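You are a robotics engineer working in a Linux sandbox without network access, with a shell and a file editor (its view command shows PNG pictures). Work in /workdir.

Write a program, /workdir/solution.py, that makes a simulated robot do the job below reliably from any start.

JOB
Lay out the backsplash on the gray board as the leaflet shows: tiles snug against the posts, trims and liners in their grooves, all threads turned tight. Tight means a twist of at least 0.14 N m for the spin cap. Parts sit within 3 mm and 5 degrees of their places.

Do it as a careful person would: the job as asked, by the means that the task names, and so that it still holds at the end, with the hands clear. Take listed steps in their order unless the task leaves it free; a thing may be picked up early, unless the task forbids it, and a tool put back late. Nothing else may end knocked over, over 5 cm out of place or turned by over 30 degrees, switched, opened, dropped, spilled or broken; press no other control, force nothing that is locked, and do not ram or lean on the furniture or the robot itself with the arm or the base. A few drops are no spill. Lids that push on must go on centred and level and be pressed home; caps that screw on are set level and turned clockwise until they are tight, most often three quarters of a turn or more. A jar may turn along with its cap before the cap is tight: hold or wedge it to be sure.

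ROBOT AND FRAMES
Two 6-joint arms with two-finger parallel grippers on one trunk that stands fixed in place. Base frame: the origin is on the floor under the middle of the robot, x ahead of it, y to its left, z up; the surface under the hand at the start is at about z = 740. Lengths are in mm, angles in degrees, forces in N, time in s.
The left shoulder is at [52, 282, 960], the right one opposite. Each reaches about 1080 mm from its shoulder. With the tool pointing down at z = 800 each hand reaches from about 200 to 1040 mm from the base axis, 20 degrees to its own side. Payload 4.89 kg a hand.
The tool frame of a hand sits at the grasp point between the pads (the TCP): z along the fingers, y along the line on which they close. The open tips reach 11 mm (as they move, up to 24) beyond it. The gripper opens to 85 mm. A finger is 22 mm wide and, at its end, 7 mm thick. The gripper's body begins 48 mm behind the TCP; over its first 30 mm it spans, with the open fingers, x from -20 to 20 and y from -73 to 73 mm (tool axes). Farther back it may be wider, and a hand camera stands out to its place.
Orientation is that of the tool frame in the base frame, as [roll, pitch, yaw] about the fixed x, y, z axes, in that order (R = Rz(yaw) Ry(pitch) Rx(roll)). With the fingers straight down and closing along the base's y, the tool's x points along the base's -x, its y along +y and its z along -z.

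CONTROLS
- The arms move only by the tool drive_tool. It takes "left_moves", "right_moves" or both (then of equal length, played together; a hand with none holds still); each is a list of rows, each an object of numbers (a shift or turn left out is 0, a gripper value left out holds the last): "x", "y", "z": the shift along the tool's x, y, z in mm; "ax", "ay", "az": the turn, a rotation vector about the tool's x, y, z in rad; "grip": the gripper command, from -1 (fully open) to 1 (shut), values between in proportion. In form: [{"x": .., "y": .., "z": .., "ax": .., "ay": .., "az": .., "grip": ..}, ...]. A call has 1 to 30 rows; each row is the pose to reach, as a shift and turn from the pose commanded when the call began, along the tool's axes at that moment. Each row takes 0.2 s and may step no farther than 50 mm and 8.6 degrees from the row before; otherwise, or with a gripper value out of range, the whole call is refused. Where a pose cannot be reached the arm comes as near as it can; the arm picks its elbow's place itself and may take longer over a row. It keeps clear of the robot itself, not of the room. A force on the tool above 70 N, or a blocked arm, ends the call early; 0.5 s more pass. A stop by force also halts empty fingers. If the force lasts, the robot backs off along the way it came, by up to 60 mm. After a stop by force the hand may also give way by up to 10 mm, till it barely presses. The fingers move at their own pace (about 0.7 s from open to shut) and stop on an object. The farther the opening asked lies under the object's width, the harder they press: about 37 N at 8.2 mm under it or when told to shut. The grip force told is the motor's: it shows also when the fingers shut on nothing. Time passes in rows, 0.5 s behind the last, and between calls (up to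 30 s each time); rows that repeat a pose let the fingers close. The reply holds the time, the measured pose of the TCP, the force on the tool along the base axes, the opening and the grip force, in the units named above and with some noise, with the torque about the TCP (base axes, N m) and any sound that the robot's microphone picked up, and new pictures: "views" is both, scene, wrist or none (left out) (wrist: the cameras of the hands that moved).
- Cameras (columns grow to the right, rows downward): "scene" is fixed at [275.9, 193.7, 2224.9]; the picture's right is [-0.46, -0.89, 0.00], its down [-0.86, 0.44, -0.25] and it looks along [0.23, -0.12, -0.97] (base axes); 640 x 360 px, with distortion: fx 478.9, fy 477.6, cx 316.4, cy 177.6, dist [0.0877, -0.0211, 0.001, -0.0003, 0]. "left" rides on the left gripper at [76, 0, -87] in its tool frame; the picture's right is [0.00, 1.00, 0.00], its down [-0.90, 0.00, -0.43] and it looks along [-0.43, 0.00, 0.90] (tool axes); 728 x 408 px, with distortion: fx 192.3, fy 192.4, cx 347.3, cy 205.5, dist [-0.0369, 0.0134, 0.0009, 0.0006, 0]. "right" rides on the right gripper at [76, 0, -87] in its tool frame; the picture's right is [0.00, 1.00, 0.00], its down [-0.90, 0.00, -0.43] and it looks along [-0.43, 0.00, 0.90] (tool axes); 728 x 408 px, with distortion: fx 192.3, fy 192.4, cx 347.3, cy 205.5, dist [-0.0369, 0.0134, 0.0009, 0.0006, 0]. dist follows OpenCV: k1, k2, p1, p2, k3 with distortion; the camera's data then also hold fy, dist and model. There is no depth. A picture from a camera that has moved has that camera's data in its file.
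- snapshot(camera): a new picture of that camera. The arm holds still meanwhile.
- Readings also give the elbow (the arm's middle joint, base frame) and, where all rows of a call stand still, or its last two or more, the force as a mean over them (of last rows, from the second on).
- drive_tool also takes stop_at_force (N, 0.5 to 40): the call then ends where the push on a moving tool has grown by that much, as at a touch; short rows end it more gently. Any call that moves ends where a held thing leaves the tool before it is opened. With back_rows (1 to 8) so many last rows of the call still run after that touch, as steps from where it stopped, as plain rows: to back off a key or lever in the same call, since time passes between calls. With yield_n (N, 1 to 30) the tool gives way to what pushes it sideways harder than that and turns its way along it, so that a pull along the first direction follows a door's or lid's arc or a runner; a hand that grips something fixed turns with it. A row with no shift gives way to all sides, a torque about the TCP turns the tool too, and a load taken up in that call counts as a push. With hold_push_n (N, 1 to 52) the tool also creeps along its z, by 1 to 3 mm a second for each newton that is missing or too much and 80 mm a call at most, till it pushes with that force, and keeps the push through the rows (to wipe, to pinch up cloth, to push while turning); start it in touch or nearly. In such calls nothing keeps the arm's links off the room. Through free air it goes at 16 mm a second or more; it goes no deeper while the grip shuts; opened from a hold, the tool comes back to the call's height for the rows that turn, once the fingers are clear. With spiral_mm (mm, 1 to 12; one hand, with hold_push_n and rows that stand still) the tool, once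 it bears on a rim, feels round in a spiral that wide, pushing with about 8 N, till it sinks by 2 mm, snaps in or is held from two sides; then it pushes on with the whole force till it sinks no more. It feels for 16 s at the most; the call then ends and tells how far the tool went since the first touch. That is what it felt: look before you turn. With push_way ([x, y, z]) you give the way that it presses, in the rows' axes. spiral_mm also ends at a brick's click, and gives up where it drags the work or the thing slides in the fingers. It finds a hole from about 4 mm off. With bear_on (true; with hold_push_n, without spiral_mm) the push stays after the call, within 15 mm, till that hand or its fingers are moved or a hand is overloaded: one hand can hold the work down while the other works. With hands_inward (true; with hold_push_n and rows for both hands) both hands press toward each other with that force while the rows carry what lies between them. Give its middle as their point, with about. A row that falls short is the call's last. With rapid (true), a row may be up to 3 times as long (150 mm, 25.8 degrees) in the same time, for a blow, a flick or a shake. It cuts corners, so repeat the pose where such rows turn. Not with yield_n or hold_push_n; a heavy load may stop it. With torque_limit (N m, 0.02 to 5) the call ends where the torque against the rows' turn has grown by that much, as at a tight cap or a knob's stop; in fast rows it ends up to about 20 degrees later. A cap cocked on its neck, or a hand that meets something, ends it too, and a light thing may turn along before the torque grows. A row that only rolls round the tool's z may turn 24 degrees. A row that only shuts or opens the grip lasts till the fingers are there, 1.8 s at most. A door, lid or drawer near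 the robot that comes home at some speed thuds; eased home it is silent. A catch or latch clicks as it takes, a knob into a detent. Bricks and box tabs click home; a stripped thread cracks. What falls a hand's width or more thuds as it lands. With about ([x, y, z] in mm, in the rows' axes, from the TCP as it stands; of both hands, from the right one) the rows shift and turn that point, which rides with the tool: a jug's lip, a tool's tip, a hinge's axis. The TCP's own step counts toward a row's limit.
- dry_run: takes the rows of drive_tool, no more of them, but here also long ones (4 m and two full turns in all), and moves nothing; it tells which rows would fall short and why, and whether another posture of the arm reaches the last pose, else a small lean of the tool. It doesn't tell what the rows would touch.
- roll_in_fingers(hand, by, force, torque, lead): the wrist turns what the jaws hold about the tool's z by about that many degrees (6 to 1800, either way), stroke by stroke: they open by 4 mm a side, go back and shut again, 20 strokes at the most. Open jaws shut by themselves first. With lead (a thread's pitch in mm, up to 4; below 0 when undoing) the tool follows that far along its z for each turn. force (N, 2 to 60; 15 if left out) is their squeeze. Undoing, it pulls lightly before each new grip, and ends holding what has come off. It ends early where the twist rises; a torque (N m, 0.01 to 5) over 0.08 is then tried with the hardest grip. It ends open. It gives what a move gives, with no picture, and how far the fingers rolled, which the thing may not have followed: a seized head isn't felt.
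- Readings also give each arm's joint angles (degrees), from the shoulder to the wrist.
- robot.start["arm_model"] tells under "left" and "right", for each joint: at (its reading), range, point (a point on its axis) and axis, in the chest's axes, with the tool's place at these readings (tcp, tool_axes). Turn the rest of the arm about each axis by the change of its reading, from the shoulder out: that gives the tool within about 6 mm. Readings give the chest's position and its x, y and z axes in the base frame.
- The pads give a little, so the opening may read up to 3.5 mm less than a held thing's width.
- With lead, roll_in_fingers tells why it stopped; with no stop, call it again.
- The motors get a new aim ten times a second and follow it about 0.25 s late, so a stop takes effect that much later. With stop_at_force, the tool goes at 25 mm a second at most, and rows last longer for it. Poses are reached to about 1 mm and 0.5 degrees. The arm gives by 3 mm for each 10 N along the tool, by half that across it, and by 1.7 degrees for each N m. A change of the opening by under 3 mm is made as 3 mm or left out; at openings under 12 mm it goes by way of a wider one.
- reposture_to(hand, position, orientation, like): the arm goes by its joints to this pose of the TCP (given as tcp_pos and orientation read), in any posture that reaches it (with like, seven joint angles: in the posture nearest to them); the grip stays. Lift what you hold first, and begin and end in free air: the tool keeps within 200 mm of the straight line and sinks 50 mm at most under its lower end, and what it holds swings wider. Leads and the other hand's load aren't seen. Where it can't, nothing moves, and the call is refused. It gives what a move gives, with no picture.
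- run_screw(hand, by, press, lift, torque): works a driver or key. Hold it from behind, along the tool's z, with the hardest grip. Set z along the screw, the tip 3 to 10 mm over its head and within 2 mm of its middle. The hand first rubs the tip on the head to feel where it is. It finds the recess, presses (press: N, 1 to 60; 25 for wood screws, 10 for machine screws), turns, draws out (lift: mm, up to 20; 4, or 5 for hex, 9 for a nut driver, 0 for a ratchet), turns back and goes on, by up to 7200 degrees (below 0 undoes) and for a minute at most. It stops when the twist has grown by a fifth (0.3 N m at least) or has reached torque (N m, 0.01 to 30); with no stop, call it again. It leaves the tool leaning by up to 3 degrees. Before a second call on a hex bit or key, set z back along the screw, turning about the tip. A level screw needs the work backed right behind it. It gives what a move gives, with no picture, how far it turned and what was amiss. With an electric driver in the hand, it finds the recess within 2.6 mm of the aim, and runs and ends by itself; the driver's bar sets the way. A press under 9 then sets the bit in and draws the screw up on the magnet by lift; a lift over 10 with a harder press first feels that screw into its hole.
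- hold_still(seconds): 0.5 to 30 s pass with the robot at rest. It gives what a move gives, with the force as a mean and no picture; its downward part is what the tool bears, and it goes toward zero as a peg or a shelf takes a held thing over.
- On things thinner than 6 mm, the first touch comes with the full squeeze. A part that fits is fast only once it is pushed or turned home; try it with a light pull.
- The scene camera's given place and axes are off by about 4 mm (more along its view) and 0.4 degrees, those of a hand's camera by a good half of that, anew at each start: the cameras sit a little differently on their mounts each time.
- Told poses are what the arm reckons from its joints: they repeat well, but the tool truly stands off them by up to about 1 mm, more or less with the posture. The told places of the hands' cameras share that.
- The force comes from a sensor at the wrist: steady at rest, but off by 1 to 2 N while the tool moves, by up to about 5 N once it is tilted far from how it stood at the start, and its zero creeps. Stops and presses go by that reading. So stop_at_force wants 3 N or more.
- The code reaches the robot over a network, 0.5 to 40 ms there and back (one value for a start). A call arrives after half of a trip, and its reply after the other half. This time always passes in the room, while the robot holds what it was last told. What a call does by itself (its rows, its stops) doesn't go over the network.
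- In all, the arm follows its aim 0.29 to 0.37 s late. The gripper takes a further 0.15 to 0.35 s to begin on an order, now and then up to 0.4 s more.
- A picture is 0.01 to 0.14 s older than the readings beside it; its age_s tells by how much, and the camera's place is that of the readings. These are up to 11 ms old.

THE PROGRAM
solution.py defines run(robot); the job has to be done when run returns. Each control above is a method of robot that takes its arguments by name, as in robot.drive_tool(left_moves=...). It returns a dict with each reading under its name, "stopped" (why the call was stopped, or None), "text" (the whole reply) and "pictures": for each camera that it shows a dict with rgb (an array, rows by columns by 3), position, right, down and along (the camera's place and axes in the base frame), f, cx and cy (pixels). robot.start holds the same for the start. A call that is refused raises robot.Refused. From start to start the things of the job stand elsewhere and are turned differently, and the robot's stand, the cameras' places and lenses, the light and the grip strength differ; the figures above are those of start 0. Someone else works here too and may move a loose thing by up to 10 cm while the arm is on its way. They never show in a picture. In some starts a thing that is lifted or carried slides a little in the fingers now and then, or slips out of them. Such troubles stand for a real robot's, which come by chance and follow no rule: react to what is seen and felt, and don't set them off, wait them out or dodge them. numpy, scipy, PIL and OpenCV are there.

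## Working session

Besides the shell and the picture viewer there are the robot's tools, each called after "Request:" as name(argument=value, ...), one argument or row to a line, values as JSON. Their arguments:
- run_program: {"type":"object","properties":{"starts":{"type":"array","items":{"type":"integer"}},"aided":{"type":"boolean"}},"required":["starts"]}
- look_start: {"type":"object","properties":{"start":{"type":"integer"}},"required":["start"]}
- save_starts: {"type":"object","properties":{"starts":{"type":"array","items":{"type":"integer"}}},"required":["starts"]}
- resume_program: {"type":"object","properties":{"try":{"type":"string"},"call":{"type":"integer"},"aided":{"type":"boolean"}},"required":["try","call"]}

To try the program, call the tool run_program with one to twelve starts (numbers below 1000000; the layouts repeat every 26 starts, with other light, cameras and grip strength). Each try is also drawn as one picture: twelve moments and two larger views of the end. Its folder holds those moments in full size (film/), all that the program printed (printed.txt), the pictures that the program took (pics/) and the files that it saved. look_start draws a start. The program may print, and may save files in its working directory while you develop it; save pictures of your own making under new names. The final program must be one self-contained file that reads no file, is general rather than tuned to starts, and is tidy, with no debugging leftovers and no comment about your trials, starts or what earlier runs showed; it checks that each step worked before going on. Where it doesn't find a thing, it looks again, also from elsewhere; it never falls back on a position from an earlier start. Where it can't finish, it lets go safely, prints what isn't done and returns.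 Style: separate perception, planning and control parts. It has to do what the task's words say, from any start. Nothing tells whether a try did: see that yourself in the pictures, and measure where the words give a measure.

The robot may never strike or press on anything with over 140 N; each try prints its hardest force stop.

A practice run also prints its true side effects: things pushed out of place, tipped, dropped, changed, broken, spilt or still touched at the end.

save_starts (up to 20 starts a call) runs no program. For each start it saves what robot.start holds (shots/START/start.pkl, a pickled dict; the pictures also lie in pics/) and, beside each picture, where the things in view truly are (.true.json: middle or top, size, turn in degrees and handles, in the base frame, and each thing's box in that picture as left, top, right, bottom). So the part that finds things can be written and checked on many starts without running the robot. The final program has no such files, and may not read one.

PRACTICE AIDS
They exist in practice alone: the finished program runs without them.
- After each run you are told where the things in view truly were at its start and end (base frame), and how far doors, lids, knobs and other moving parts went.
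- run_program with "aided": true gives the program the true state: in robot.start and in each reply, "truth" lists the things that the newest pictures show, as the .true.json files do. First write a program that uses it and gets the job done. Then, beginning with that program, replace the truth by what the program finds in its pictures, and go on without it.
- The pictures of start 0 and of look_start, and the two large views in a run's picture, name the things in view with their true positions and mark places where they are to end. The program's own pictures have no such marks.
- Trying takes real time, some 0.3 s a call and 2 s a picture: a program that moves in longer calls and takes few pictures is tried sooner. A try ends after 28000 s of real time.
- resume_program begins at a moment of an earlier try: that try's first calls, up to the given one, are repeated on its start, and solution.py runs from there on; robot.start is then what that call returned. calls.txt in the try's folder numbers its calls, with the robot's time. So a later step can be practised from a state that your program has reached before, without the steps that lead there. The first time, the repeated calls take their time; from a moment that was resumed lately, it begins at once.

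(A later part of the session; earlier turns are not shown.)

```bash
cd /workdir && awk '/== /{on=($0~/spin cap/)} on' runs/017_start3/log.txt | head -34 | cut -c1-140; awk '/== /{on=($0~/spin cap/)} on' runs/017_start8/log.txt | grep -E "fit_held|take" | cut -c1-100;  awk '/== /{on=($0~/spin cap/)} on' runs/017_start6/log.txt | grep -E "fit_held|take" | cut -c1-100 | head -5
```

```text
[470 696] == left spin cap
[476 707] confirm 0.99 [0.41 0.39 2.87]
[476 707] take spin cap right [ 882.21 -212.76  740.  ] 90 gap 43 height 8.0 lean 0 
[479 712] gripped 20.4 [ 0.16 -0.16 -0.53  0.   -0.4  -0.01] [-1.  -0.7  0.3]
[483 719] align [-0.11 -0.29 -0.03] 0.99 271
[483 719] fit_held 0.49 11
[483 719]    slid (-4, 0, 3) 0.92 17
[483 719] held [ 4.33 -1.67 -2.47  0.01 -0.12 -0.54] 
[490 728] lowered [  0.42  -0.42 -16.86   0.05  -0.01  -0.41] [-0.5  0.6  1.6] [-0.09 -0.06  0.01]
[493 734] rubbed 0.8 [ -0.6    0.53 -17.07  -0.25  -0.2   -0.01] [-0.9  0.2  1.5] [-0.03 -0.14  0.  ]
[496 739] rubbed 1.4 [ -0.36   0.33 -17.07  -0.25  -0.    -0.01] [-1.1 -0.1  1.6] [ 0.01 -0.14  0.01]
[499 744] rubbed 2.2 [  0.29   0.07 -17.06  -0.05  -0.2    0.09] [-1.   0.4  1.7] [-0.05 -0.12 -0.01]
[502 746] align [-0.04  0.24 -0.02] 0.98 269
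[502 746] fit_held 0.76 16
[502 746] held [-1.75  0.54 -0.1  -0.01 -0.04  1.25] 
[509 755] lowered [ -0.34  -0.15 -19.86  -0.05  -0.24  -0.18] [-1.1 -0.9  1.6] [ 0.12 -0.13  0.  ]
[512 761] rubbed 0.8 [  0.14   0.19 -19.86   0.25   0.06  -0.19] [-1.   0.1  2.1] [-0.04 -0.13  0.01]
[515 766] rubbed 1.4 [  0.81  -1.29 -19.76  -0.15   0.06  -0.08] [-0.6  0.1  1.6] [ 0.   -0.07  0.  ]
[518 771] rubbed 2.2 [  0.12   0.41 -19.86   0.05  -0.14  -0.18] [-0.2 -0.1  1.4] [ 0.02 -0.03  0.  ]
[521 773] align [-0.05 -0.11  0.  ] 0.98 271
[521 773] fit_held 0.68 14
[521 773]    slid (0, 0, 3) 0.93 19
[521 773] held [ 0.88 -0.07 -3.05  0.01 -0.87 -0.49] 
[524 778] lowered [  0.07  -0.26 -18.4   -0.1    0.16   0.3 ] [-1.4  0.1  1.6] [-0.04 -0.18  0.01]
[527 783] rubbed 0.8 [  1.47   0.23 -18.48  -0.19  -0.24  -0.3 ] [-1.2 -0.1  1.6] [ 0.01 -0.19  0.01]
[530 788] rubbed 1.4 [  0.44  -0.42 -18.59  -0.19  -0.44  -0.09] [-0.8 -0.8  1.2] [ 0.1  -0.11  0.  ]
[533 794] rubbed 2.2 [  1.38  -1.03 -18.47  -0.29  -0.34  -0.4 ] [-0.6  0.1  1.5] [-0.01 -0.07  0.  ]
[533 794] !! left spin cap: the left spin cap does not go onto its post
[543 807] lowered [ 0.32  0.87  0.04  0.1  -0.14 -0.  ] [-1.  -0.7  1. ] [ 0.05 -0.18 -0.01]
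[548 812] == left spin cap
[554 825] confirm 0.97 [-0.52 -0.2   0.42]
[554 825] take spin cap left [476.69 151.95 740.  ] 1 gap 43 height 8.0 lean 0 
[558 831] gripped 20.4 [-0.16 -0.59  0.25  0.4   0.1   0.19] [ 0.3 -0.7  0.4]
[562 836] align [ 0.06  0.2  -0.03] 1.0 256
[480 724] take spin cap right [ 922.05 -226.71  740.  ] 91 gap 43 height 8.0 lean 0 
[487 737] fit_held 0.44 10
[506 763] fit_held 0.81 17
[521 786] fit_held 0.78 16
[558 840] take spin cap left [578.19 151.02 740.  ] -1 gap 43 height 8.0 lean 0 
[565 850] fit_held 0.78 17
[616 956] take spin cap right [ 773.28 -377.45  740.  ] 80 gap 43 height 8.0 lean 0 
[623 969] fit_held 0.74 17
[666 1064] take spin cap right [ 682.18 -423.26  740.  ] 64 gap 43 height 8.0 lean 0 
[673 1076] fit_held 0.63 14
[692 1103] fit_held 0.77 16
[487 723] take spin cap right [ 886.84 -325.08  740.  ] 21 gap 43 height 8.0 lean 0 
[494 736] fit_held 0.33 7
[515 765] fit_held 0.63 12
[530 787] fit_held 0.64 13
[566 842] take spin cap left [516.36 152.22 740.  ] -2 gap 43 height 8.0 lean 0 
```

```bash
cd /workdir && wc -l src/*.py && cat src/a_geom.py
```

```text
  253 src/a_geom.py
  564 src/b_see.py
  320 src/c_plan.py
  600 src/d_ctrl.py
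 1737 total
"""Lays out the backsplash: posts, two rows of tiles, spin caps, trims and liners.

The file has four parts: geometry, perception, planning and control; run() is at the end.
Lengths are in mm, angles in degrees. A pose is a 4 x 4 matrix in the robot's base frame.
"""
import collections
import contextlib
import functools
import itertools

import cv2
import numpy as np
from scipy import ndimage, optimize
from scipy.spatial.transform import Rotation

# ======================================================================================
# Geometry: poses, the parts, the board and the gripper
# ======================================================================================

TABLE_Z = 740.0
BOARD_THICKNESS = 12.0
RECESS_DEPTH = 3.0
TILE_THICKNESS = 12.0
BOARD_Z = TABLE_Z + BOARD_THICKNESS
TILE_PITCH = 103.0
UP = np.array([0.0, 0.0, 1.0])


def pose(position=(0, 0, 0), yaw=0.0, rotation=None):
    result = np.eye(4)
    result[:3, :3] = turn('z', yaw) if rotation is None else rotation
    result[:3, 3] = position
    return result


def turn(axes, angles):
    return Rotation.from_euler(axes, angles, degrees=True).as_matrix()


def inverse(frame):
    return pose(-frame[:3, :3].T @ frame[:3, 3], rotation=frame[:3, :3].T)


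def apply(frame, points):
    return np.asarray(points, float) @ frame[:3, :3].T + frame[:3, 3]


def shifted(frame, shift):
    """The frame moved along the base axes."""
    return pose(frame[:3, 3] + shift, rotation=frame[:3, :3])


def nudged(frame, step):
    """The frame shifted along and turned about its own axes."""
    return frame @ pose(step[:3], rotation=Rotation.from_rotvec(step[3:], degrees=True).as_matrix())


def step_between(first, second):
    """The step for which nudged(first, step) is the second frame."""
    relative = inverse(first) @ second
    return np.r_[relative[:3, 3], Rotation.from_matrix(relative[:3, :3]).as_rotvec(degrees=True)]


def yaw_of(frame):
    return np.degrees(np.arctan2(frame[1, 0], frame[0, 0]))


def tilt_of(frame):
    return np.degrees(np.arccos(np.clip(frame[2, 2], -1, 1)))


def wrap(angle, period=360.0):
    return (angle + period / 2) % period - period / 2


def unit(vectors):
    return vectors / np.maximum(np.linalg.norm(vectors, axis=-1, keepdims=True), 1e-9)


def rectangle(length, width, radius=0.0):
    """The corners of a rectangle, counter-clockwise, rounded if a radius is given."""
    corners = []
    for index, (x, y) in enumerate(((1, 1), (-1, 1), (-1, -1), (1, -1))):
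        for angle in np.radians(90 * index + np.linspace(0, 90, 4 if radius else 1)):
            corners.append((x * (length / 2 - radius) + radius * np.cos(angle),
                            y * (width / 2 - radius) + radius * np.sin(angle)))
    return np.array(corners)


def circle(diameter, sides=32):
    angles = np.linspace(0, 2 * np.pi, sides, endpoint=False)
    return diameter / 2 * np.c_[np.cos(angles), np.sin(angles)]


class Prism:
    """A convex outline drawn out along one axis; it is given in the next two axes in turn."""

    def __init__(self, outline, low, high, along='z'):
        order = {'x': [2, 0, 1], 'y': [1, 2, 0], 'z': [0, 1, 2]}[along]
        outline = np.array(outline, float)
        outline = outline[cv2.convexHull(np.float32(outline), returnPoints=False)[:, 0]]
        count = len(outline)
        side = unit(np.roll(outline, -1, 0) - outline)
        normals = np.vstack([np.c_[side[:, 1], -side[:, 0], np.zeros(count)], -UP, UP])[:, order]
        self.corners = np.vstack([np.c_[outline, np.full(count, z)] for z in (low, high)])[:, order]
        self.normals = normals
        self.offsets = (normals @ self.corners.T).max(1)
        self.edges = []
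        for i in range(count):
            j = (i + 1) % count
            self.edges += [(i, j, i, count), (count + i, count + j, i, count + 1), (j, count + j, i, j)]

    def entry(self, origin, rays):
        """The multiple of each ray at which it enters the prism; infinite where it misses."""
        rate = rays @ self.normals.T
        reach = (self.offsets - self.normals @ origin) / np.where(abs(rate) < 1e-9, 1e-9, rate)
        first = np.where(rate < -1e-9, reach, 0).max(-1)
        last = np.where(rate < -1e-9, np.inf, reach).min(-1)
        return np.where(first < last, first, np.inf)


def box(x, y, z):
    """A prism between the given bounds."""
    return Prism(rectangle(x[1] - x[0], y[1] - y[0]) + [np.mean(x), np.mean(y)], *z)


class Solid:
    """A union of prisms, with points spread along their edges."""

    def __init__(self, prisms, spacing=2.0):
        self.prisms, self.spacing = prisms, spacing
        self.corners = np.vstack([prism.corners for prism in prisms])
        rows = []
        for prism in prisms:
            for start, end, first, second in prism.edges:
                start, span = prism.corners[start], prism.corners[end] - prism.corners[start]
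                count = max(1, round(np.linalg.norm(span) / spacing))
                rows += [(start + span * (k + 0.5) / count, unit(span), prism.normals[first],
                          prism.normals[second]) for k in range(count)]
        self.points, self.tangents, self.first, self.second = np.array(rows).transpose(1, 0, 2)
        self.core = np.array([(1 - share) * prism.corners.mean(0) + share * corner for prism in prisms
                              for corner in prism.corners[::1 + len(prism.corners) // 12]
                              for share in (0.25, 0.5, 0.7)])

    def entry(self, frame, origin, rays):
        origin, rays = apply(inverse(frame), origin), rays @ frame[:3, :3]
        return np.min([prism.entry(origin, rays) for prism in self.prisms], axis=0)

    def distance(self, frame, points):
        """A lower bound of each point's distance from the solid; below zero inside it."""
        points = apply(inverse(frame), points)
        return np.min([(points @ prism.normals.T - prism.offsets).max(-1) for prism in self.prisms], axis=0)


class Kind:
    """What is known about one sort of part. Its frame lies in the middle of its underside."""

    def __init__(self, name, colour, prisms, grip_width, pinch_heights, period, skin=None):
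        self.name, self.colour = name, colour
        self.grip_width = grip_width          # the fingers close along the part's y ...
        self.pinch_heights = pinch_heights    # ... with their tips this high over its underside
        self.period = period                  # it looks the same after this turn about z
        corners = np.vstack([prism.corners for prism in prisms])
        self.length, self.width, self.height = np.ptp(corners, axis=0)
        self.small = self.length < 50
        spacing = np.clip(self.length / 50, 1.5, 4.0)
        self.solid = Solid(prisms, spacing)
        self.skin = Solid(skin, spacing) if skin else self.solid    # what shows the colour


def tile_kind(colour, glaze):
    outline = rectangle(100, 50, radius=5)
    return Kind(f'{colour} tile', colour, [Prism(outline, 0, TILE_THICKNESS)], 50, (2,), 180,
                skin=[Prism(outline, TILE_THICKNESS - glaze, TILE_THICKNESS)])


def trim_kind(name, length):
    outline = rectangle(length, 12)
    return Kind(name, 'brass', [Prism(outline, 0, 24)], 12, (4, 14, 17), 180, skin=[Prism(outline, 23.5, 24)])


POST = Kind('post', 'blue', [box((-17, 17), (-17, 17), (0, 3)), Prism(circle(8, 16), 3, 37),
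                             box((-12, 12), (-1.3, 1.3), (3, 14)),
                             box((-1.3, 1.3), (-12, 12), (3, 14))], 8, (17, 26), 90)
CAP = Kind('spin cap', 'red', [Prism(circle(38), 0, 4), Prism(circle(22), 4, 26.5),
                               box((-18, 18), (-2, 2), (4, 24.5))], 21, (8, 14), 180)
TILES = {'teal': tile_kind('teal', 2.0), 'white': tile_kind('white', 0.5),
         'yellow': tile_kind('yellow', 1.5)}
LONG_TRIM = trim_kind('long trim', 409)
SHORT_TRIM = trim_kind('short trim', 103)
LINER = Kind('liner', 'black', [Prism(
    [(-8, 0), (8, 0), (8, 19), (6.5, 22.5), (3, 24), (-3, 24), (-6.5, 22.5), (-8, 19)],
    -101.5, 101.5, along='x')], 16, (4, 14, 17), 180)
BARS = (LONG_TRIM, SHORT_TRIM, LINER)
CAP_FLATS = 22.5    # the cap's eight-sided body has flats this far round from its wings

# The board's frame lies in the middle of its top; x runs from the counter edge to the wall cabinet.
BOARD_SIZE = (210.0, 470.0)
BOARD = Solid([Prism(rectangle(*BOARD_SIZE), -BOARD_THICKNESS, 0)], 6.0)
POCKETS_Y = (TILE_PITCH, 0.0, -TILE_PITCH)
TILE_PLACES = [(x, y) for x in (-26.5, 26.5) for y in (154.5, 51.5, -51.5, -154.5)]
RECESSES = [(0, y, 35, 35) for y in POCKETS_Y] + [    # middle x, y and size in x, y
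    (-59.5, 0, 13, 410), (61.5, 0, 17, 410), (0, 212.5, 104, 13), (0, -212.5, 104, 13)]

# The leaflet's frame lies on the table under the middle of its lower edge; it leans toward x.
LEAFLET = Solid([Prism([(0, 0), (4, 0), (264, 143), (0, 175)], -210, 210, along='y')], 8.0)
SHEET = Solid([box((0, 1), (-210, 210), (0, 297))], 6.0)
SHEET_ON_LEAFLET = pose((0, 0, 4), rotation=turn('y', 28.8))

CAMERA = Solid([box((20, 98), (-24, 24), (-125, -82))], 8.0)    # in the tool frame


def tip_reach(gap):
    """How far the finger tips reach beyond the TCP at this opening."""
    return np.sqrt(57 ** 2 - (gap / 2 - 5.5) ** 2) - 32.2


def levelled(frame):
    """The pose put exactly onto the table, a recess, the board or the tiles, if it is close to that."""
    for level in (TABLE_Z, BOARD_Z, BOARD_Z - RECESS_DEPTH, BOARD_Z + TILE_THICKNESS):
        if abs(frame[2, 3] - level) < 1.7 and tilt_of(frame) < 2.5:
            return pose((*frame[:2, 3], level), yaw_of(frame))
    return frame


def resting_pose(kind, frame, things):
    """How a part would come to rest on the things if it were let down over this level pose."""
    x, y = np.meshgrid(*(np.linspace(1 - size / 2, size / 2 - 1, int(size / 6) + 2)
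                         for size in (kind.length, kind.width)))
    points = apply(frame, np.c_[x.ravel(), y.ravel(), np.zeros(x.size)])
    points[:, 2] = TABLE_Z
    sky = frame[:3, 3] + 1e5 * UP
    shares = np.min([solid.entry(place, sky, points - sky) for solid, place in things] + [np.ones(x.size)], axis=0)
    ground = sky[2] + shares * (TABLE_Z - sky[2])
    height, *slopes = optimize.linprog([1, 0, 0], -np.c_[np.ones(x.size), x.ravel(), y.ravel()], -ground,
                                       bounds=[(None, None), (-0.7, 0.7), (-0.7, 0.7)]).x
    pitch, roll = np.degrees(np.arctan(slopes))
    return nudged(pose((*frame[:2, 3], height), yaw_of(frame)), np.r_[0, 0, 0, roll, -pitch, 0])


@functools.lru_cache(maxsize=None)
def gripper(gap):
    """The hand in its tool frame, without the camera."""
    tip, inner, outer = tip_reach(gap), gap / 2, 45 + gap / 3
    prisms = [box((-20, 20), (-40, 40), (-78, -48)), Prism(circle(84, 12), -300, -70)]
    for side in (1, -1):
        for half_width, outline in (
                (11, [(inner, tip), (inner, tip - 38), (inner + 8, tip - 38), (inner + 7, tip)]),
                (14, [(inner + 6, tip - 17), (inner + 6, tip - 38), (inner + 19, tip - 48),
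                      (inner + 13, tip - 22)]),
                (20, [(inner + 4, tip - 38), (4, -75), (outer, -85), (outer, -55), (inner + 20, tip - 38)])):
            prisms.append(Prism(np.array(outline) * [side, 1], -half_width, half_width, along='x'))
    return Solid(prisms, 5.0)
```

```bash
cd /workdir && cat src/b_see.py
```

```text
# ======================================================================================
# Perception: pictures, colours, fitting of shapes and finding of things
# ======================================================================================

def ramp(value, zero, one):
    return np.clip((value - zero) / (one - zero), 0, 1)


def golden(red, blue):
    return ramp(-red - blue, 0.08, 0.3) * ramp(blue, 0.15, 0.05)


def neutral(red, blue):
    return ramp(blue - red, 0.15, 0.33) * ramp(blue - red, 0.9, 0.7)


# Colours are logarithms, relative to the table's brown: red over green, blue over green, and green.
TINTS = {
    'blue': lambda red, blue, light: blue - 0.3 * red,
    'red': lambda red, blue, light: red,
    'teal': lambda red, blue, light: -red,
    'white': lambda red, blue, light: np.exp(light) / 2,
    'yellow': lambda red, blue, light: 0.3 * light - red - blue,
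    'brass': lambda red, blue, light: np.exp(light) * (0.35 - blue) / 1.5,
    'black': lambda red, blue, light: np.minimum(blue - red, 0.55) - 0.6 * light,
    'gray': lambda red, blue, light: np.exp(light) / 1.5,
    'paper': lambda red, blue, light: blue - red + 0.5 * light,
}
SHARES = {
    'blue': lambda red, blue, light: ramp(blue, 0.38, 0.6) * ramp(red, -0.25, -0.4),
    'red': lambda red, blue, light: ramp(red, 0.25, 0.55) * ramp(blue, -0.5, -0.3),
    'teal': lambda red, blue, light: ramp(red, -0.38, -0.58) * ramp(blue, 0.55, 0.4) * ramp(blue, 0.05, 0.15),
    'white': lambda red, blue, light: neutral(red, blue) * ramp(light, 0.25, 0.5),
    'yellow': lambda red, blue, light: golden(red, blue) * ramp(light, -0.05, 0.25),
    'brass': lambda red, blue, light: golden(red, blue),
    'black': lambda red, blue, light: neutral(red, blue) * ramp(light, 0.5, 0.25),
    'gray': lambda red, blue, light: neutral(red, blue) * ramp(light, -0.05, 0.2),
    'paper': lambda red, blue, light: neutral(red, blue) * ramp(light, -0.1, 0.15),
    'table': lambda red, blue, light: ramp(np.hypot(red, blue), 0.25, 0.12),
}


class Picture:
    """A camera picture with its geometry."""

    def __init__(self, data, anchor, mount, blinds):
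        axes = Rotation.from_matrix(np.c_[data['right'], data['down'], data['along']]).as_matrix()
        self.told = anchor @ pose(data['position'], rotation=axes)
        self.frame = nudged(self.told, mount)
        self.focus = np.array([data['f'], data.get('fy', data['f'])])
        self.centre = np.array([data['cx'], data['cy']])
        self.distortion = np.array(data.get('dist', np.zeros(5)), float)
        self.blinds = list(blinds)    # (solid, pose) of what hides the view: the robot's hands
        self.rgb = data['rgb'].astype(np.float32)
        self.size = np.array(self.rgb.shape[1::-1])
        red, green, blue = np.log((self.rgb + 8) / (self._table_colour() + 8)).transpose(2, 0, 1)
        self.red, self.blue, self.light = red - green, blue - green, green
        self._images = {}

    @property
    def eye(self):
        return self.frame[:3, 3]

    def _table_colour(self):
        red, green, blue = self.rgb[::3, ::3].reshape(-1, 3).T + 1
        brown = (abs(np.log(red / green) - 0.32) < 0.15) & (abs(np.log(green / blue) - 0.36) < 0.17)
        if brown.sum() < 100:
            return np.float32([135, 98, 68])
        return np.median(np.c_[red, green, blue][brown], axis=0) - 1

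    def project(self, points, frame=None):
        local = apply(inverse(self.frame if frame is None else frame), points)
        x, y = np.moveaxis(np.clip(local[..., :2] / np.maximum(local[..., 2:], 1e-3), -2.5, 2.5), -1, 0)
        k1, k2, p1, p2, k3 = self.distortion
        r2 = x * x + y * y
        gain = np.maximum(1 + r2 * (k1 + r2 * (k2 + r2 * k3)), 0.7)
        return self.centre + self.focus * np.stack([x * gain + 2 * p1 * x * y + p2 * (r2 + 2 * x * x),
                                                    y * gain + 2 * p2 * x * y + p1 * (r2 + 2 * y * y)], -1)

    def shows(self, points, things=()):
        """Which points lie in the picture and behind neither a hand nor one of the things."""
        pixels = self.project(points)
        seen = ((pixels > 4) & (pixels < self.size - 5)).all(-1)
        for solid, frame in self.blinds + list(things):
            rays = points[seen] - self.eye
            seen[seen] = (1 - solid.entry(frame, self.eye, rays)) * np.linalg.norm(rays, axis=-1) < 1.5
        return seen

    def move(self, change):
        """Moves the camera, and the hands with it."""
        self.told, self.frame = change @ self.told, change @ self.frame
        self.blinds = [(solid, change @ frame) for solid, frame in self.blinds]

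    @staticmethod
    def sample(image, pixels):
        return ndimage.map_coordinates(image, [pixels[..., 1], pixels[..., 0]], order=1, mode='nearest')

    def tint(self, colour):
        """An image that is higher on things of this colour than around them."""
        if ('tint', colour) not in self._images:
            self._images['tint', colour] = TINTS[colour](self.red, self.blue, self.light)
        return self._images['tint', colour]

    def share(self, colour):
        """How surely each pixel has this colour, from 0 to 1."""
        if ('share', colour) not in self._images:
            self._images['share', colour] = SHARES[colour](self.red, self.blue, self.light)
        return self._images['share', colour]


class Edges:
    """Points on a thing's edges, paired with the places where a picture shows those edges.

    `outward` points across each edge to the side on which the tint is lower.
    """

    def __init__(self, picture, tint, frame, points, tangents, outward, reach, spacing):
        self.picture, self.points = picture, points
        world = apply(frame, points)
        pixels = picture.project(world)
        along = picture.project(world + 0.1 * tangents @ frame[:3, :3].T) - pixels
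        across = picture.project(world + 0.1 * outward @ frame[:3, :3].T) - pixels
        self.weights = np.minimum(np.linalg.norm(along, axis=1) * 10 * spacing / 4, 1)
        along = unit(along)
        self.normals = along[:, ::-1] * [1, -1]
        self.normals *= np.where((self.normals * across).sum(1) < 0, -1, 1)[:, None]
        self.pixels, self.strength = pixels, np.zeros(len(points))
        if not len(points):
            return
        steps = np.arange(-reach - 2.5, reach + 2.6, 0.25)
        lines = pixels[:, None] + steps[:, None] * self.normals[:, None]
        profile = np.mean([picture.sample(tint, lines + k * along[:, None]) for k in (-1, 0, 1)], axis=0)
        fall = -4 * ndimage.gaussian_filter1d(profile, 2.5, axis=1, order=1, mode='nearest')
        peaks = (fall >= np.roll(fall, 1, 1)) & (fall > np.roll(fall, -1, 1)) & (abs(steps) <= reach)
        merit = np.where(peaks, fall * np.exp(-0.5 * (steps / reach) ** 2), -1)
        rows, best = np.arange(len(points)), np.clip(merit.argmax(1), 1, len(steps) - 2)
        before, top, after = (fall[rows, best + k] for k in (-1, 0, 1))
        found = steps[best] + 0.125 * np.clip((after - before) / (2 * top - before - after + 1e-9), -1, 1)
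        self.pixels = pixels + found[:, None] * self.normals
        self.strength = np.where(merit[rows, best] > 0, ramp(top, 0.02, 0.05), 0)

    def misfit(self, frame, camera=None):
        """By how many pixels each seen edge lies outside the modelled one."""
        modelled = self.picture.project(apply(frame, self.points), camera)
        return ((self.pixels - modelled) * self.normals).sum(1)


def outline_edges(picture, solid, colour, frame, reach, things=()):
    """The edges between a solid and its background, as far as nothing hides them."""
    sight = apply(inverse(frame), picture.eye) - solid.points
    rim = ((solid.first * sight).sum(1) > 0) != ((solid.second * sight).sum(1) > 0)
    points, tangents, sight = solid.points[rim], solid.tangents[rim], sight[rim]
    outward = unit(np.cross(tangents, sight))
    outward *= np.sign((outward * (solid.first + solid.second)[rim]).sum(1))[:, None]
    pixel = outward * np.linalg.norm(sight, axis=1, keepdims=True) / picture.focus[0]
    keep = picture.shows(apply(frame, points - pixel), things)
    for distance in (0.3, 2.0):
        beside = apply(frame, points + distance * pixel)
        keep &= picture.shows(beside, things)
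        keep &= np.isinf(solid.entry(frame, picture.eye, beside - picture.eye))
    return Edges(picture, picture.tint(colour), frame, points[keep], tangents[keep], outward[keep],
                 reach, solid.spacing)


def board_rims(spacing=5.0):
    """Points, tangents and dark sides along the board's outline and the rims of its recesses."""
    rows = []
    for x, y, *size in RECESSES + [(0, 0, *BOARD_SIZE)]:
        for axis, side in itertools.product((0, 1), (1, -1)):
            normal, tangent, half = side * np.eye(3)[axis], np.eye(3)[1 - axis], size[1 - axis] / 2 - 3
            dark = normal if tuple(size) == BOARD_SIZE else -normal
            rows += [([x, y, 0] + normal * size[axis] / 2 + tangent * place, tangent, dark)
                     for place in np.linspace(-half, half, max(3, round(2 * half / spacing)))]
    return np.array(rows).transpose(1, 0, 2)


BOARD_RIMS = board_rims()


def board_edges(picture, frame, reach, things=()):
    points, tangents, dark = BOARD_RIMS
    sight = apply(inverse(frame), picture.eye) - points
    distance = np.linalg.norm(sight, axis=1, keepdims=True)
    keep = ((sight * dark).sum(1) < 0.3 * sight[:, 2]) & (distance[:, 0] < 3.5 * sight[:, 2])
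    for side in (-2.5, 2.5):
        keep &= picture.shows(apply(frame, points + side * dark * distance / picture.focus[0] + 0.2 * UP), things)
    return Edges(picture, picture.tint('gray'), frame, points[keep], tangents[keep], dark[keep], reach, 5.0)


def robust_solve(misfit, weights, values, spreads, scale, rounds=3):
    """Gauss-Newton on misfit(values), with outliers played down and values drawn toward zero."""
    values = values.copy()
    for _ in range(rounds):
        residual = misfit(values)
        slopes = np.column_stack([(misfit(values + step) - residual) / 0.01
                                  for step in 0.01 * np.eye(len(values))])
        trust = weights / (1 + (residual / scale) ** 2) ** 2 / scale ** 2
        normal = slopes.T @ (slopes * trust[:, None]) + np.diag(spreads ** -2.0)
        values -= np.linalg.solve(normal, slopes.T @ (trust * residual) + values / spreads ** 2)
    return values


class Fit:
    """The pose that brings a thing's edges onto those in the pictures.

    find_edges(pose, reach) gives a list of Edges; `spreads` tells how far the pose may be
    from `guess` along and about each of its axes; `reaches` are the search widths in pixels.
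    """

    def __init__(self, find_edges, guess, spreads, reaches):
        spreads = np.r_[spreads, 0.25]    # the last value is how much blur swells the thing
        values = np.zeros(7)
        self.pose, self.support, self.amount = guess, 0.0, 0.0
        for reach in reaches:
            groups = find_edges(self.pose, reach)
            weights = np.concatenate([group.weights for group in groups])
            strength = np.concatenate([group.strength for group in groups])
            if (weights * strength).sum() < 3:
                self.support = self.amount = 0.0
                return

            def misfit(trial):
                frame = nudged(guess, trial[:6])
                return np.concatenate([group.misfit(frame) for group in groups]) - trial[6]

            values = robust_solve(misfit, weights * strength, values, spreads, reach / 2)
            self.pose = nudged(guess, values[:6])
            self.amount = (weights * strength * ramp(abs(misfit(values)), 1.3, 0.7)).sum()
            self.support = self.amount / weights.sum()    # the share of the edges that was confirmed


LYING_FLAT = np.array([8, 8, 0.3, 0.05, 0.05, 8])
SURE = 0.4    # the score from which a fit counts as the part


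def fit_part(pictures, kind, guess, spreads=LYING_FLAT, reaches=(5, 3, 2, 1.5), things=()):
    """A Fit, with a score from 0 to 1 that also asks whether the part has its colour."""
    fit = Fit(lambda frame, reach: [outline_edges(picture, kind.skin, kind.colour, frame, reach, things)
                                    for picture in pictures], guess, spreads, reaches)
    core = apply(fit.pose, kind.skin.core)
    shares = np.concatenate([picture.sample(picture.share(kind.colour),
                                            picture.project(core[picture.shows(core, things)]))
                             for picture in pictures])
    fit.fill = shares.sum() / max(len(shares), 4)
    fit.score = fit.support * fit.fill
    return fit


def fit_board(picture, guess, spreads=(2, 2, 0.5, 0.1, 0.1, 0.3), reaches=(3, 2, 1.2), things=()):
    return Fit(lambda frame, reach: [board_edges(picture, frame, reach, things)], guess, spreads, reaches)


def calibrate(pictures, board):
    """How a hand's camera really sits on its mount, from views of the board at a known height.

    Returns the step from the told to the true camera frame, and the board's pose.
    """
    spreads = np.array([20, 20, 0.02, 0.2, 0.2, 3] + [3, 3, 3, 0.4, 0.4, 0.4] + [0.3])
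    values = np.zeros(13)
    for reach in (7, 4, 2.5, 1.5, 1.2):
        for picture in pictures:
            picture.frame = nudged(picture.told, values[6:12])
        groups = [board_edges(picture, nudged(board, values[:6]), reach) for picture in pictures]

        def misfit(trial):
            frame = nudged(board, trial[:6])
            return np.concatenate([group.misfit(frame, nudged(group.picture.told, trial[6:12]))
                                   for group in groups]) - trial[12]

        weights = np.concatenate([group.weights * group.strength for group in groups])
        values = robust_solve(misfit, weights, values, spreads, reach / 2)
    support = (weights * (abs(misfit(values)) < 1)).sum() / sum(group.weights.sum() for group in groups)
    return values[6:12], nudged(board, values[:6]), support


class TopView:
    """Pictures laid together onto a level plane, on a grid whose rows follow x and columns y."""

    def __init__(self, pictures, centre, half_size, height, cell, things=()):
        self.cell, self.layers = cell, []
        half = np.ceil(np.broadcast_to(half_size, 2) / cell).astype(int)
        grid = np.mgrid[-half[0]:half[0] + 1, -half[1]:half[1] + 1].transpose(1, 2, 0) * cell
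        self.points = np.dstack([grid + centre[:2], np.full(grid.shape[:2], height)])
        coarse = self.points[::2, ::2]
        for picture in pictures:
            sight = picture.eye - coarse
            weight = picture.shows(coarse, things) * sight[..., 2] / np.linalg.norm(sight, axis=-1) ** 3
            weight = cv2.resize(weight * picture.focus[0] ** 2, self.points.shape[1::-1])
            self.layers.append((picture, picture.project(self.points), weight))
        self.total = sum(weight for _, _, weight in self.layers)    # pixels per square mm

    def share(self, colour):
        return sum(weight * picture.sample(picture.share(colour), pixels)
                   for picture, pixels, weight in self.layers) / (self.total + 1e-3)

    def covered(self, solid, frame, margin):
        """The cells over which the solid stands."""
        outline = cv2.convexHull(np.float32(apply(frame, solid.corners)[:, :2] - self.points[0, 0, :2]))
        outline = np.int32(np.round(outline[:, 0, ::-1] / self.cell))
        mask = cv2.fillConvexPoly(np.zeros(self.total.shape, np.uint8), outline, 1)
        return ndimage.distance_transform_edt(mask == 0) * self.cell <= margin


def match_rectangle(view, inside, around, size, margin, yaws, count):
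    """The best places and yaws for a rectangle that is filled with one map and framed by another."""
    length, width, margin = (max(1, round(value / view.cell)) for value in (*size, margin))
    rows, columns = inside.shape
    side = int(np.hypot(rows, columns)) + 2
    best, best_yaw = np.full(inside.shape, -1, np.float32), np.zeros(inside.shape)
    for yaw in yaws:
        warp = cv2.getRotationMatrix2D(((columns - 1) / 2, (rows - 1) / 2), -yaw, 1)
        warp[:, 2] += [(side - columns) / 2, (side - rows) / 2]
        filled, framed = (cv2.warpAffine(np.float32(image), warp, (side, side)) for image in (inside, around))
        gap = margin // 2
        inner = (width + 2 * gap | 1, length + 2 * gap | 1)
        outer = (inner[0] + 2 * margin, inner[1] + 2 * margin)
        frame = (cv2.boxFilter(framed, -1, outer, normalize=False)
                 - cv2.boxFilter(framed, -1, inner, normalize=False)) / (np.prod(outer) - np.prod(inner))
        score = cv2.blur(filled, (width | 1, length | 1)) * (0.3 + 0.7 * frame)
        score = cv2.warpAffine(score, warp, (columns, rows), flags=cv2.INTER_LINEAR | cv2.WARP_INVERSE_MAP)
        best_yaw[score > best] = yaw
        best = np.maximum(best, score)
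    matches = []
    while len(matches) < count and best.max() > 0.35:
        cell = np.unravel_index(best.argmax(), best.shape)
        frame = pose(view.points[cell], best_yaw[cell])
        matches.append((best[cell], frame))
        local = abs(apply(inverse(frame), view.points))
        best[(local[..., 0] < 0.6 * size[0] + 8) & (local[..., 1] < 0.6 * size[1] + 8)] = -1
    return matches


WORK_AREA = (np.array([750.0, 0.0]), np.array([480.0, 760.0]))    # its middle and half its size


def find_board(pictures):
    view = TopView(pictures, *WORK_AREA, BOARD_Z, 5.0)
    gray = view.share('gray')
    for _, frame in match_rectangle(view, gray, 1 - gray, BOARD_SIZE, 15, np.arange(-45, 46, 2.5), 2):
        fit = Fit(lambda trial, reach: [board_edges(picture, trial, reach) for picture in pictures],
                  frame, np.array([15, 15, 0.1, 0.05, 0.05, 3]), (6, 4, 3))
        if fit.support > 0.3:
            return fit.pose
    return None


def find_leaflet(pictures, board):
    """The leaflet's pose: a white sheet behind the board, with something else all around it."""
    def rim(inset):
        bottom = [(0, y, inset) for y in np.linspace(-200, 200, 11)]
        sides = [(0, side * (210 - inset), z) for side in (1, -1) for z in np.linspace(15, 90, 5)]
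        return apply(SHEET_ON_LEAFLET, bottom + sides)

    places = np.mgrid[120:480:6, -360:360:8, 0:1].reshape(3, -1).T + [*board[:2, 3], TABLE_Z]
    picture, best = pictures[-1], (0.0, None)
    for yaw in np.arange(-21, 22, 3):
        inside, outside = (picture.sample(picture.share('paper'), picture.project(
            places[:, None] + rim(inset) @ turn('z', yaw).T)) for inset in (7, -9))
        score = (inside * (1 - outside)).mean(1)
        best = max(best, (score.max(), pose(places[score.argmax()], yaw)), key=lambda entry: entry[0])
    if best[0] < 0.35:
        return None
    fit = Fit(lambda frame, reach: [outline_edges(picture, SHEET, 'paper', frame, reach)],
              best[1] @ SHEET_ON_LEAFLET, np.array([8, 8, 8, 2, 1, 2]), (5, 3, 2))
    return fit.pose @ inverse(SHEET_ON_LEAFLET)


def read_pattern(picture, leaflet):
    """The tiles' colours in the leaflet's panel "from above": front row, then back row, from the left."""
    sheet, scale = leaflet @ SHEET_ON_LEAFLET, 0.325

    def sampled(image, centres, offsets):
        return picture.sample(image, picture.project(apply(sheet, centres[:, None] + offsets)))

    centres = np.mgrid[0:1, -125:-75:0.5, 30:62:0.5].reshape(3, -1).T
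    caps = np.array([(0, scale * y, 0) for y in POCKETS_Y])
    ring = np.array([(0, y, z) for y, z in circle(7, 6)])
    redness = np.min([sampled(picture.red, centres + cap, ring).mean(1) for cap in caps], axis=0)
    if redness.max() < 0.15:
        return None
    tiles = centres[redness.argmax()] + scale * np.array([(0, y, x) for x, y in TILE_PLACES])
    patch = np.mgrid[0:1, -7:8, -3:4].reshape(3, -1).T
    red, blue = (np.median(sampled(image, tiles, patch), axis=1) for image in (picture.red, picture.blue))
    paper = np.array([(0, y, 4) for y in range(-200, 0, 10)])
    red, blue = (value - np.median(sampled(image, paper, np.zeros((1, 3))))
                 for value, image in ((red, picture.red), (blue, picture.blue)))
    return ['teal' if r < -0.25 else 'yellow' if b < -0.35 else 'white' for r, b in zip(red, blue)]


def spot_parts(pictures, kind, count, area, known, height):
    """Rough poses, with their merits, for level parts at this height and away from the known things."""
    level = height + {POST: 4, CAP: 8}.get(kind, 12)
    view = TopView(pictures, *area, level, 2.0 if kind.small else 3.0,
                   [thing for thing in known if thing[0] is LEAFLET])
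    inside = view.share(kind.colour)
    around = view.share('table') if height == TABLE_Z else 1 - inside
    for solid, frame in known:
        if apply(frame, solid.corners)[:, 2].max() > height + 3:
            inside[view.covered(solid, frame, 3)] = 0
        elif solid is not BOARD:
            inside[view.covered(solid, frame, 3)] *= 0.5
        else:
            continue
        around[view.covered(solid, frame, 12)] = 1
    size = np.array([kind.length, kind.width]) - (8 if kind.small else 3)
    yaws = [0] if kind.small else np.arange(0, 180, np.clip(700 / kind.length, 2, 6))
    return [(merit, pose((*frame[:2, 3], height), yaw_of(frame)))
            for merit, frame in match_rectangle(view, inside, around, size, 20, yaws, count)]


def likely_yaws(kind):
    """The turns to try from a rough pose, which tells nothing of a small part's yaw."""
    return range(0, kind.period, 30) if kind.small else [0]


def best_of(fits):
    return max(fits, key=lambda fit: fit.score, default=None)


def find_parts(pictures, kind, count, area, known):
    """Fits of up to `count` parts that stand on the table, away from the known things."""
    fits = []
    for merit, frame in spot_parts(pictures, kind, count + 3, area, known, TABLE_Z):
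        near = nearest_pictures(pictures, frame[:3, 3], known)
        fits.append(best_of(fit_part(near, kind, frame @ pose(yaw=yaw), things=known) for yaw in likely_yaws(kind)))
        fits[-1].score *= merit
    found = []
    for fit in sorted(fits, key=lambda fit: -fit.score):
        if fit.score > 0.28 and not overlaps(kind, fit.pose, [(kind.solid, other.pose) for other in found]):
            found.append(fit)
    return found[:count]


def find_fallen(pictures, kind, area, known, guesses=()):
    """The Fit of a part that may lie on the board or on other parts, level or aslant; or None."""
    guesses = list(guesses)
    for height in TABLE_Z + TILE_THICKNESS * np.arange(5):
        guesses += [resting_pose(kind, frame @ pose(yaw=yaw), known)
                    for _, frame in spot_parts(pictures, kind, 2, area, known, height) for yaw in likely_yaws(kind)]
    spreads = np.array([8, 8, 2, 3, min(3, 300 / kind.length), 8])
    fits = [fit_part(nearest_pictures(pictures, guess[:3, 3], known), kind, guess, spreads, (8, 5, 3, 2, 1.5), known)
            for guess in guesses]
    return best_of(fit for fit in fits if fit.score > SURE and not overlaps(kind, fit.pose, known))


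def overlaps(kind, frame, things):
    core = apply(frame, kind.solid.core)
    return any((solid.distance(place, core) < -0.5).mean() > 0.3 for solid, place in things)


def nearest_pictures(pictures, point, things, count=3):
    """The pictures that show the point best."""
    def merit(picture):
        sight = picture.eye - point
        return picture.shows(point[None] + 12 * UP, things)[0] * sight[2] / np.linalg.norm(sight) ** 3

    return sorted(pictures, key=merit, reverse=True)[:count]


class Part:
    def __init__(self, kind, frame):
        self.kind, self.pose = kind, frame
        self.placed = False    # it has been seen to sit in its place
        self.lost = False      # it is no longer at its pose


class Scene:
    """Where everything is believed to be."""

    def __init__(self):
        self.board = self.leaflet = None
        self.parts = []

    def things(self, without=None):
        fixed = [(BOARD, self.board), (LEAFLET, self.leaflet)]
        return [(solid, frame) for solid, frame in fixed if frame is not None] + [
            (part.kind.solid, part.pose) for part in self.parts if part is not without and not part.lost]

    def loose(self, kind):
        return [part for part in self.parts if part.kind is kind and not part.placed and not part.lost]


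def align(picture, scene):
    """The small level move of a camera that brings the board, if it is near, to its known place."""
    board = scene.board
    eye = apply(inverse(board), picture.eye)
    if eye[2] < 260 and (abs(eye[:2]) < np.array(BOARD_SIZE) / 2 + 70).all():
        fit = fit_board(picture, board, np.array([1, 1, 0.01, 0.001, 0.001, 0.15]), things=scene.things()[1:])
        log('align', step_between(board, fit.pose)[[0, 1, 5]], round(fit.support, 2), round(fit.amount))  # DEV
        if fit.amount > 25 and fit.support > 0.35:
            return board @ inverse(fit.pose)
    return np.eye(4)


def shortfall(scene, slots, kind):
    """How many more parts of a kind the places need than the scene has."""
    return sum(slot.kind is kind for slot in slots) - sum(part.kind is kind for part in scene.parts)


def add_missing(scene, slots, pictures):
    """Adds parts that the places need and the scene lacks, as far as the pictures show them."""
    for kind in (LONG_TRIM, TILES['yellow'], TILES['teal'], TILES['white'], SHORT_TRIM, LINER, CAP, POST):
        if shortfall(scene, slots, kind) > 0:
            fits = find_parts(pictures, kind, shortfall(scene, slots, kind), WORK_AREA, scene.things())
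            scene.parts += [Part(kind, levelled(fit.pose)) for fit in fits]


def in_view(picture, part, things):
    """Whether the picture should show the part well."""
    core = apply(part.pose, part.kind.skin.core)
    sight = picture.eye - part.pose[:3, 3]
    return np.linalg.norm(sight) < min(450, 1.8 * sight[2]) and picture.shows(core, things).mean() > 0.7


def review(scene, pictures, wanted=None):
    """Brings the loose parts in view up to date; one that is gone is looked for near by."""
    for part in sorted(scene.parts, key=lambda part: part is not wanted):
        things = scene.things(part)
        near = [picture for picture in pictures if part is wanted or in_view(picture, part, things)]
        if part.placed or part.lost or not near:
            continue
        fit = fit_part(near, part.kind, part.pose, things=things)
        if fit.score < SURE:
            log('review', part.kind.name, part.pose[:2, 3], round(fit.score, 2), round(fit.fill, 2))  # DEV
            area = (part.pose[:2, 3], 140 + part.kind.length / 2)
            fit = best_of([fit] + find_parts(pictures, part.kind, 1, area, things))
            log('   then', fit.pose[:2, 3], round(fit.score, 2))  # DEV
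        if fit.score > 0.75 * SURE:
            part.pose = levelled(fit.pose)
        elif part is wanted or fit.fill < 0.3:
            part.lost = True


def confirm(scene, part, far, near):
    """Whether the part still lies where the far picture showed it; if so its pose is refined."""
    things = scene.things(part)
    check = fit_part([near], part.kind, part.pose, things=things)
    change = step_between(part.pose, check.pose)
    log('confirm', round(check.score, 2), change[[0, 1, 5]])  # DEV
    if check.score < 0.75 * SURE or np.linalg.norm(change[:2]) > 4:
        return False
    part.pose = levelled(fit_part([far, near], part.kind, levelled(check.pose), reaches=(3, 2, 1.5), things=things).pose)
    return True


def fit_held(picture, kind, tool, held, things, slides):
    """The part's pose in the fingers. `slides` are shifts along the tool that it may have made."""
    spreads = np.array([1, 0.6, 0.25, 0.2, 0.4, 4 if kind.small else 0.3])
    fit = fit_part([picture], kind, tool @ held, spreads, things=things)
    log('fit_held', round(fit.support, 2), round(fit.amount))  # DEV
    for slide in slides if fit.support < 0.85 else ():
        other = fit_part([picture], kind, tool @ shifted(held, slide), spreads * [2, 1, 4, 1, 8, 1], things=things)
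        if other.support > 0.7 and other.amount > 1.15 * fit.amount + 2:
            fit = other
            log('   slid', slide, round(fit.support, 2), round(fit.amount))  # DEV
    return inverse(tool) @ fit.pose if fit.support > SURE else held


def fit_placed(pictures, part, things):
    """A Fit for a part on the board, which may sit high or askew."""
    spreads = np.array([3, 3, 0.7, 1, min(1, 150 / part.kind.length), 4])
    return fit_part(pictures, part.kind, part.pose, spreads, things=things)
```

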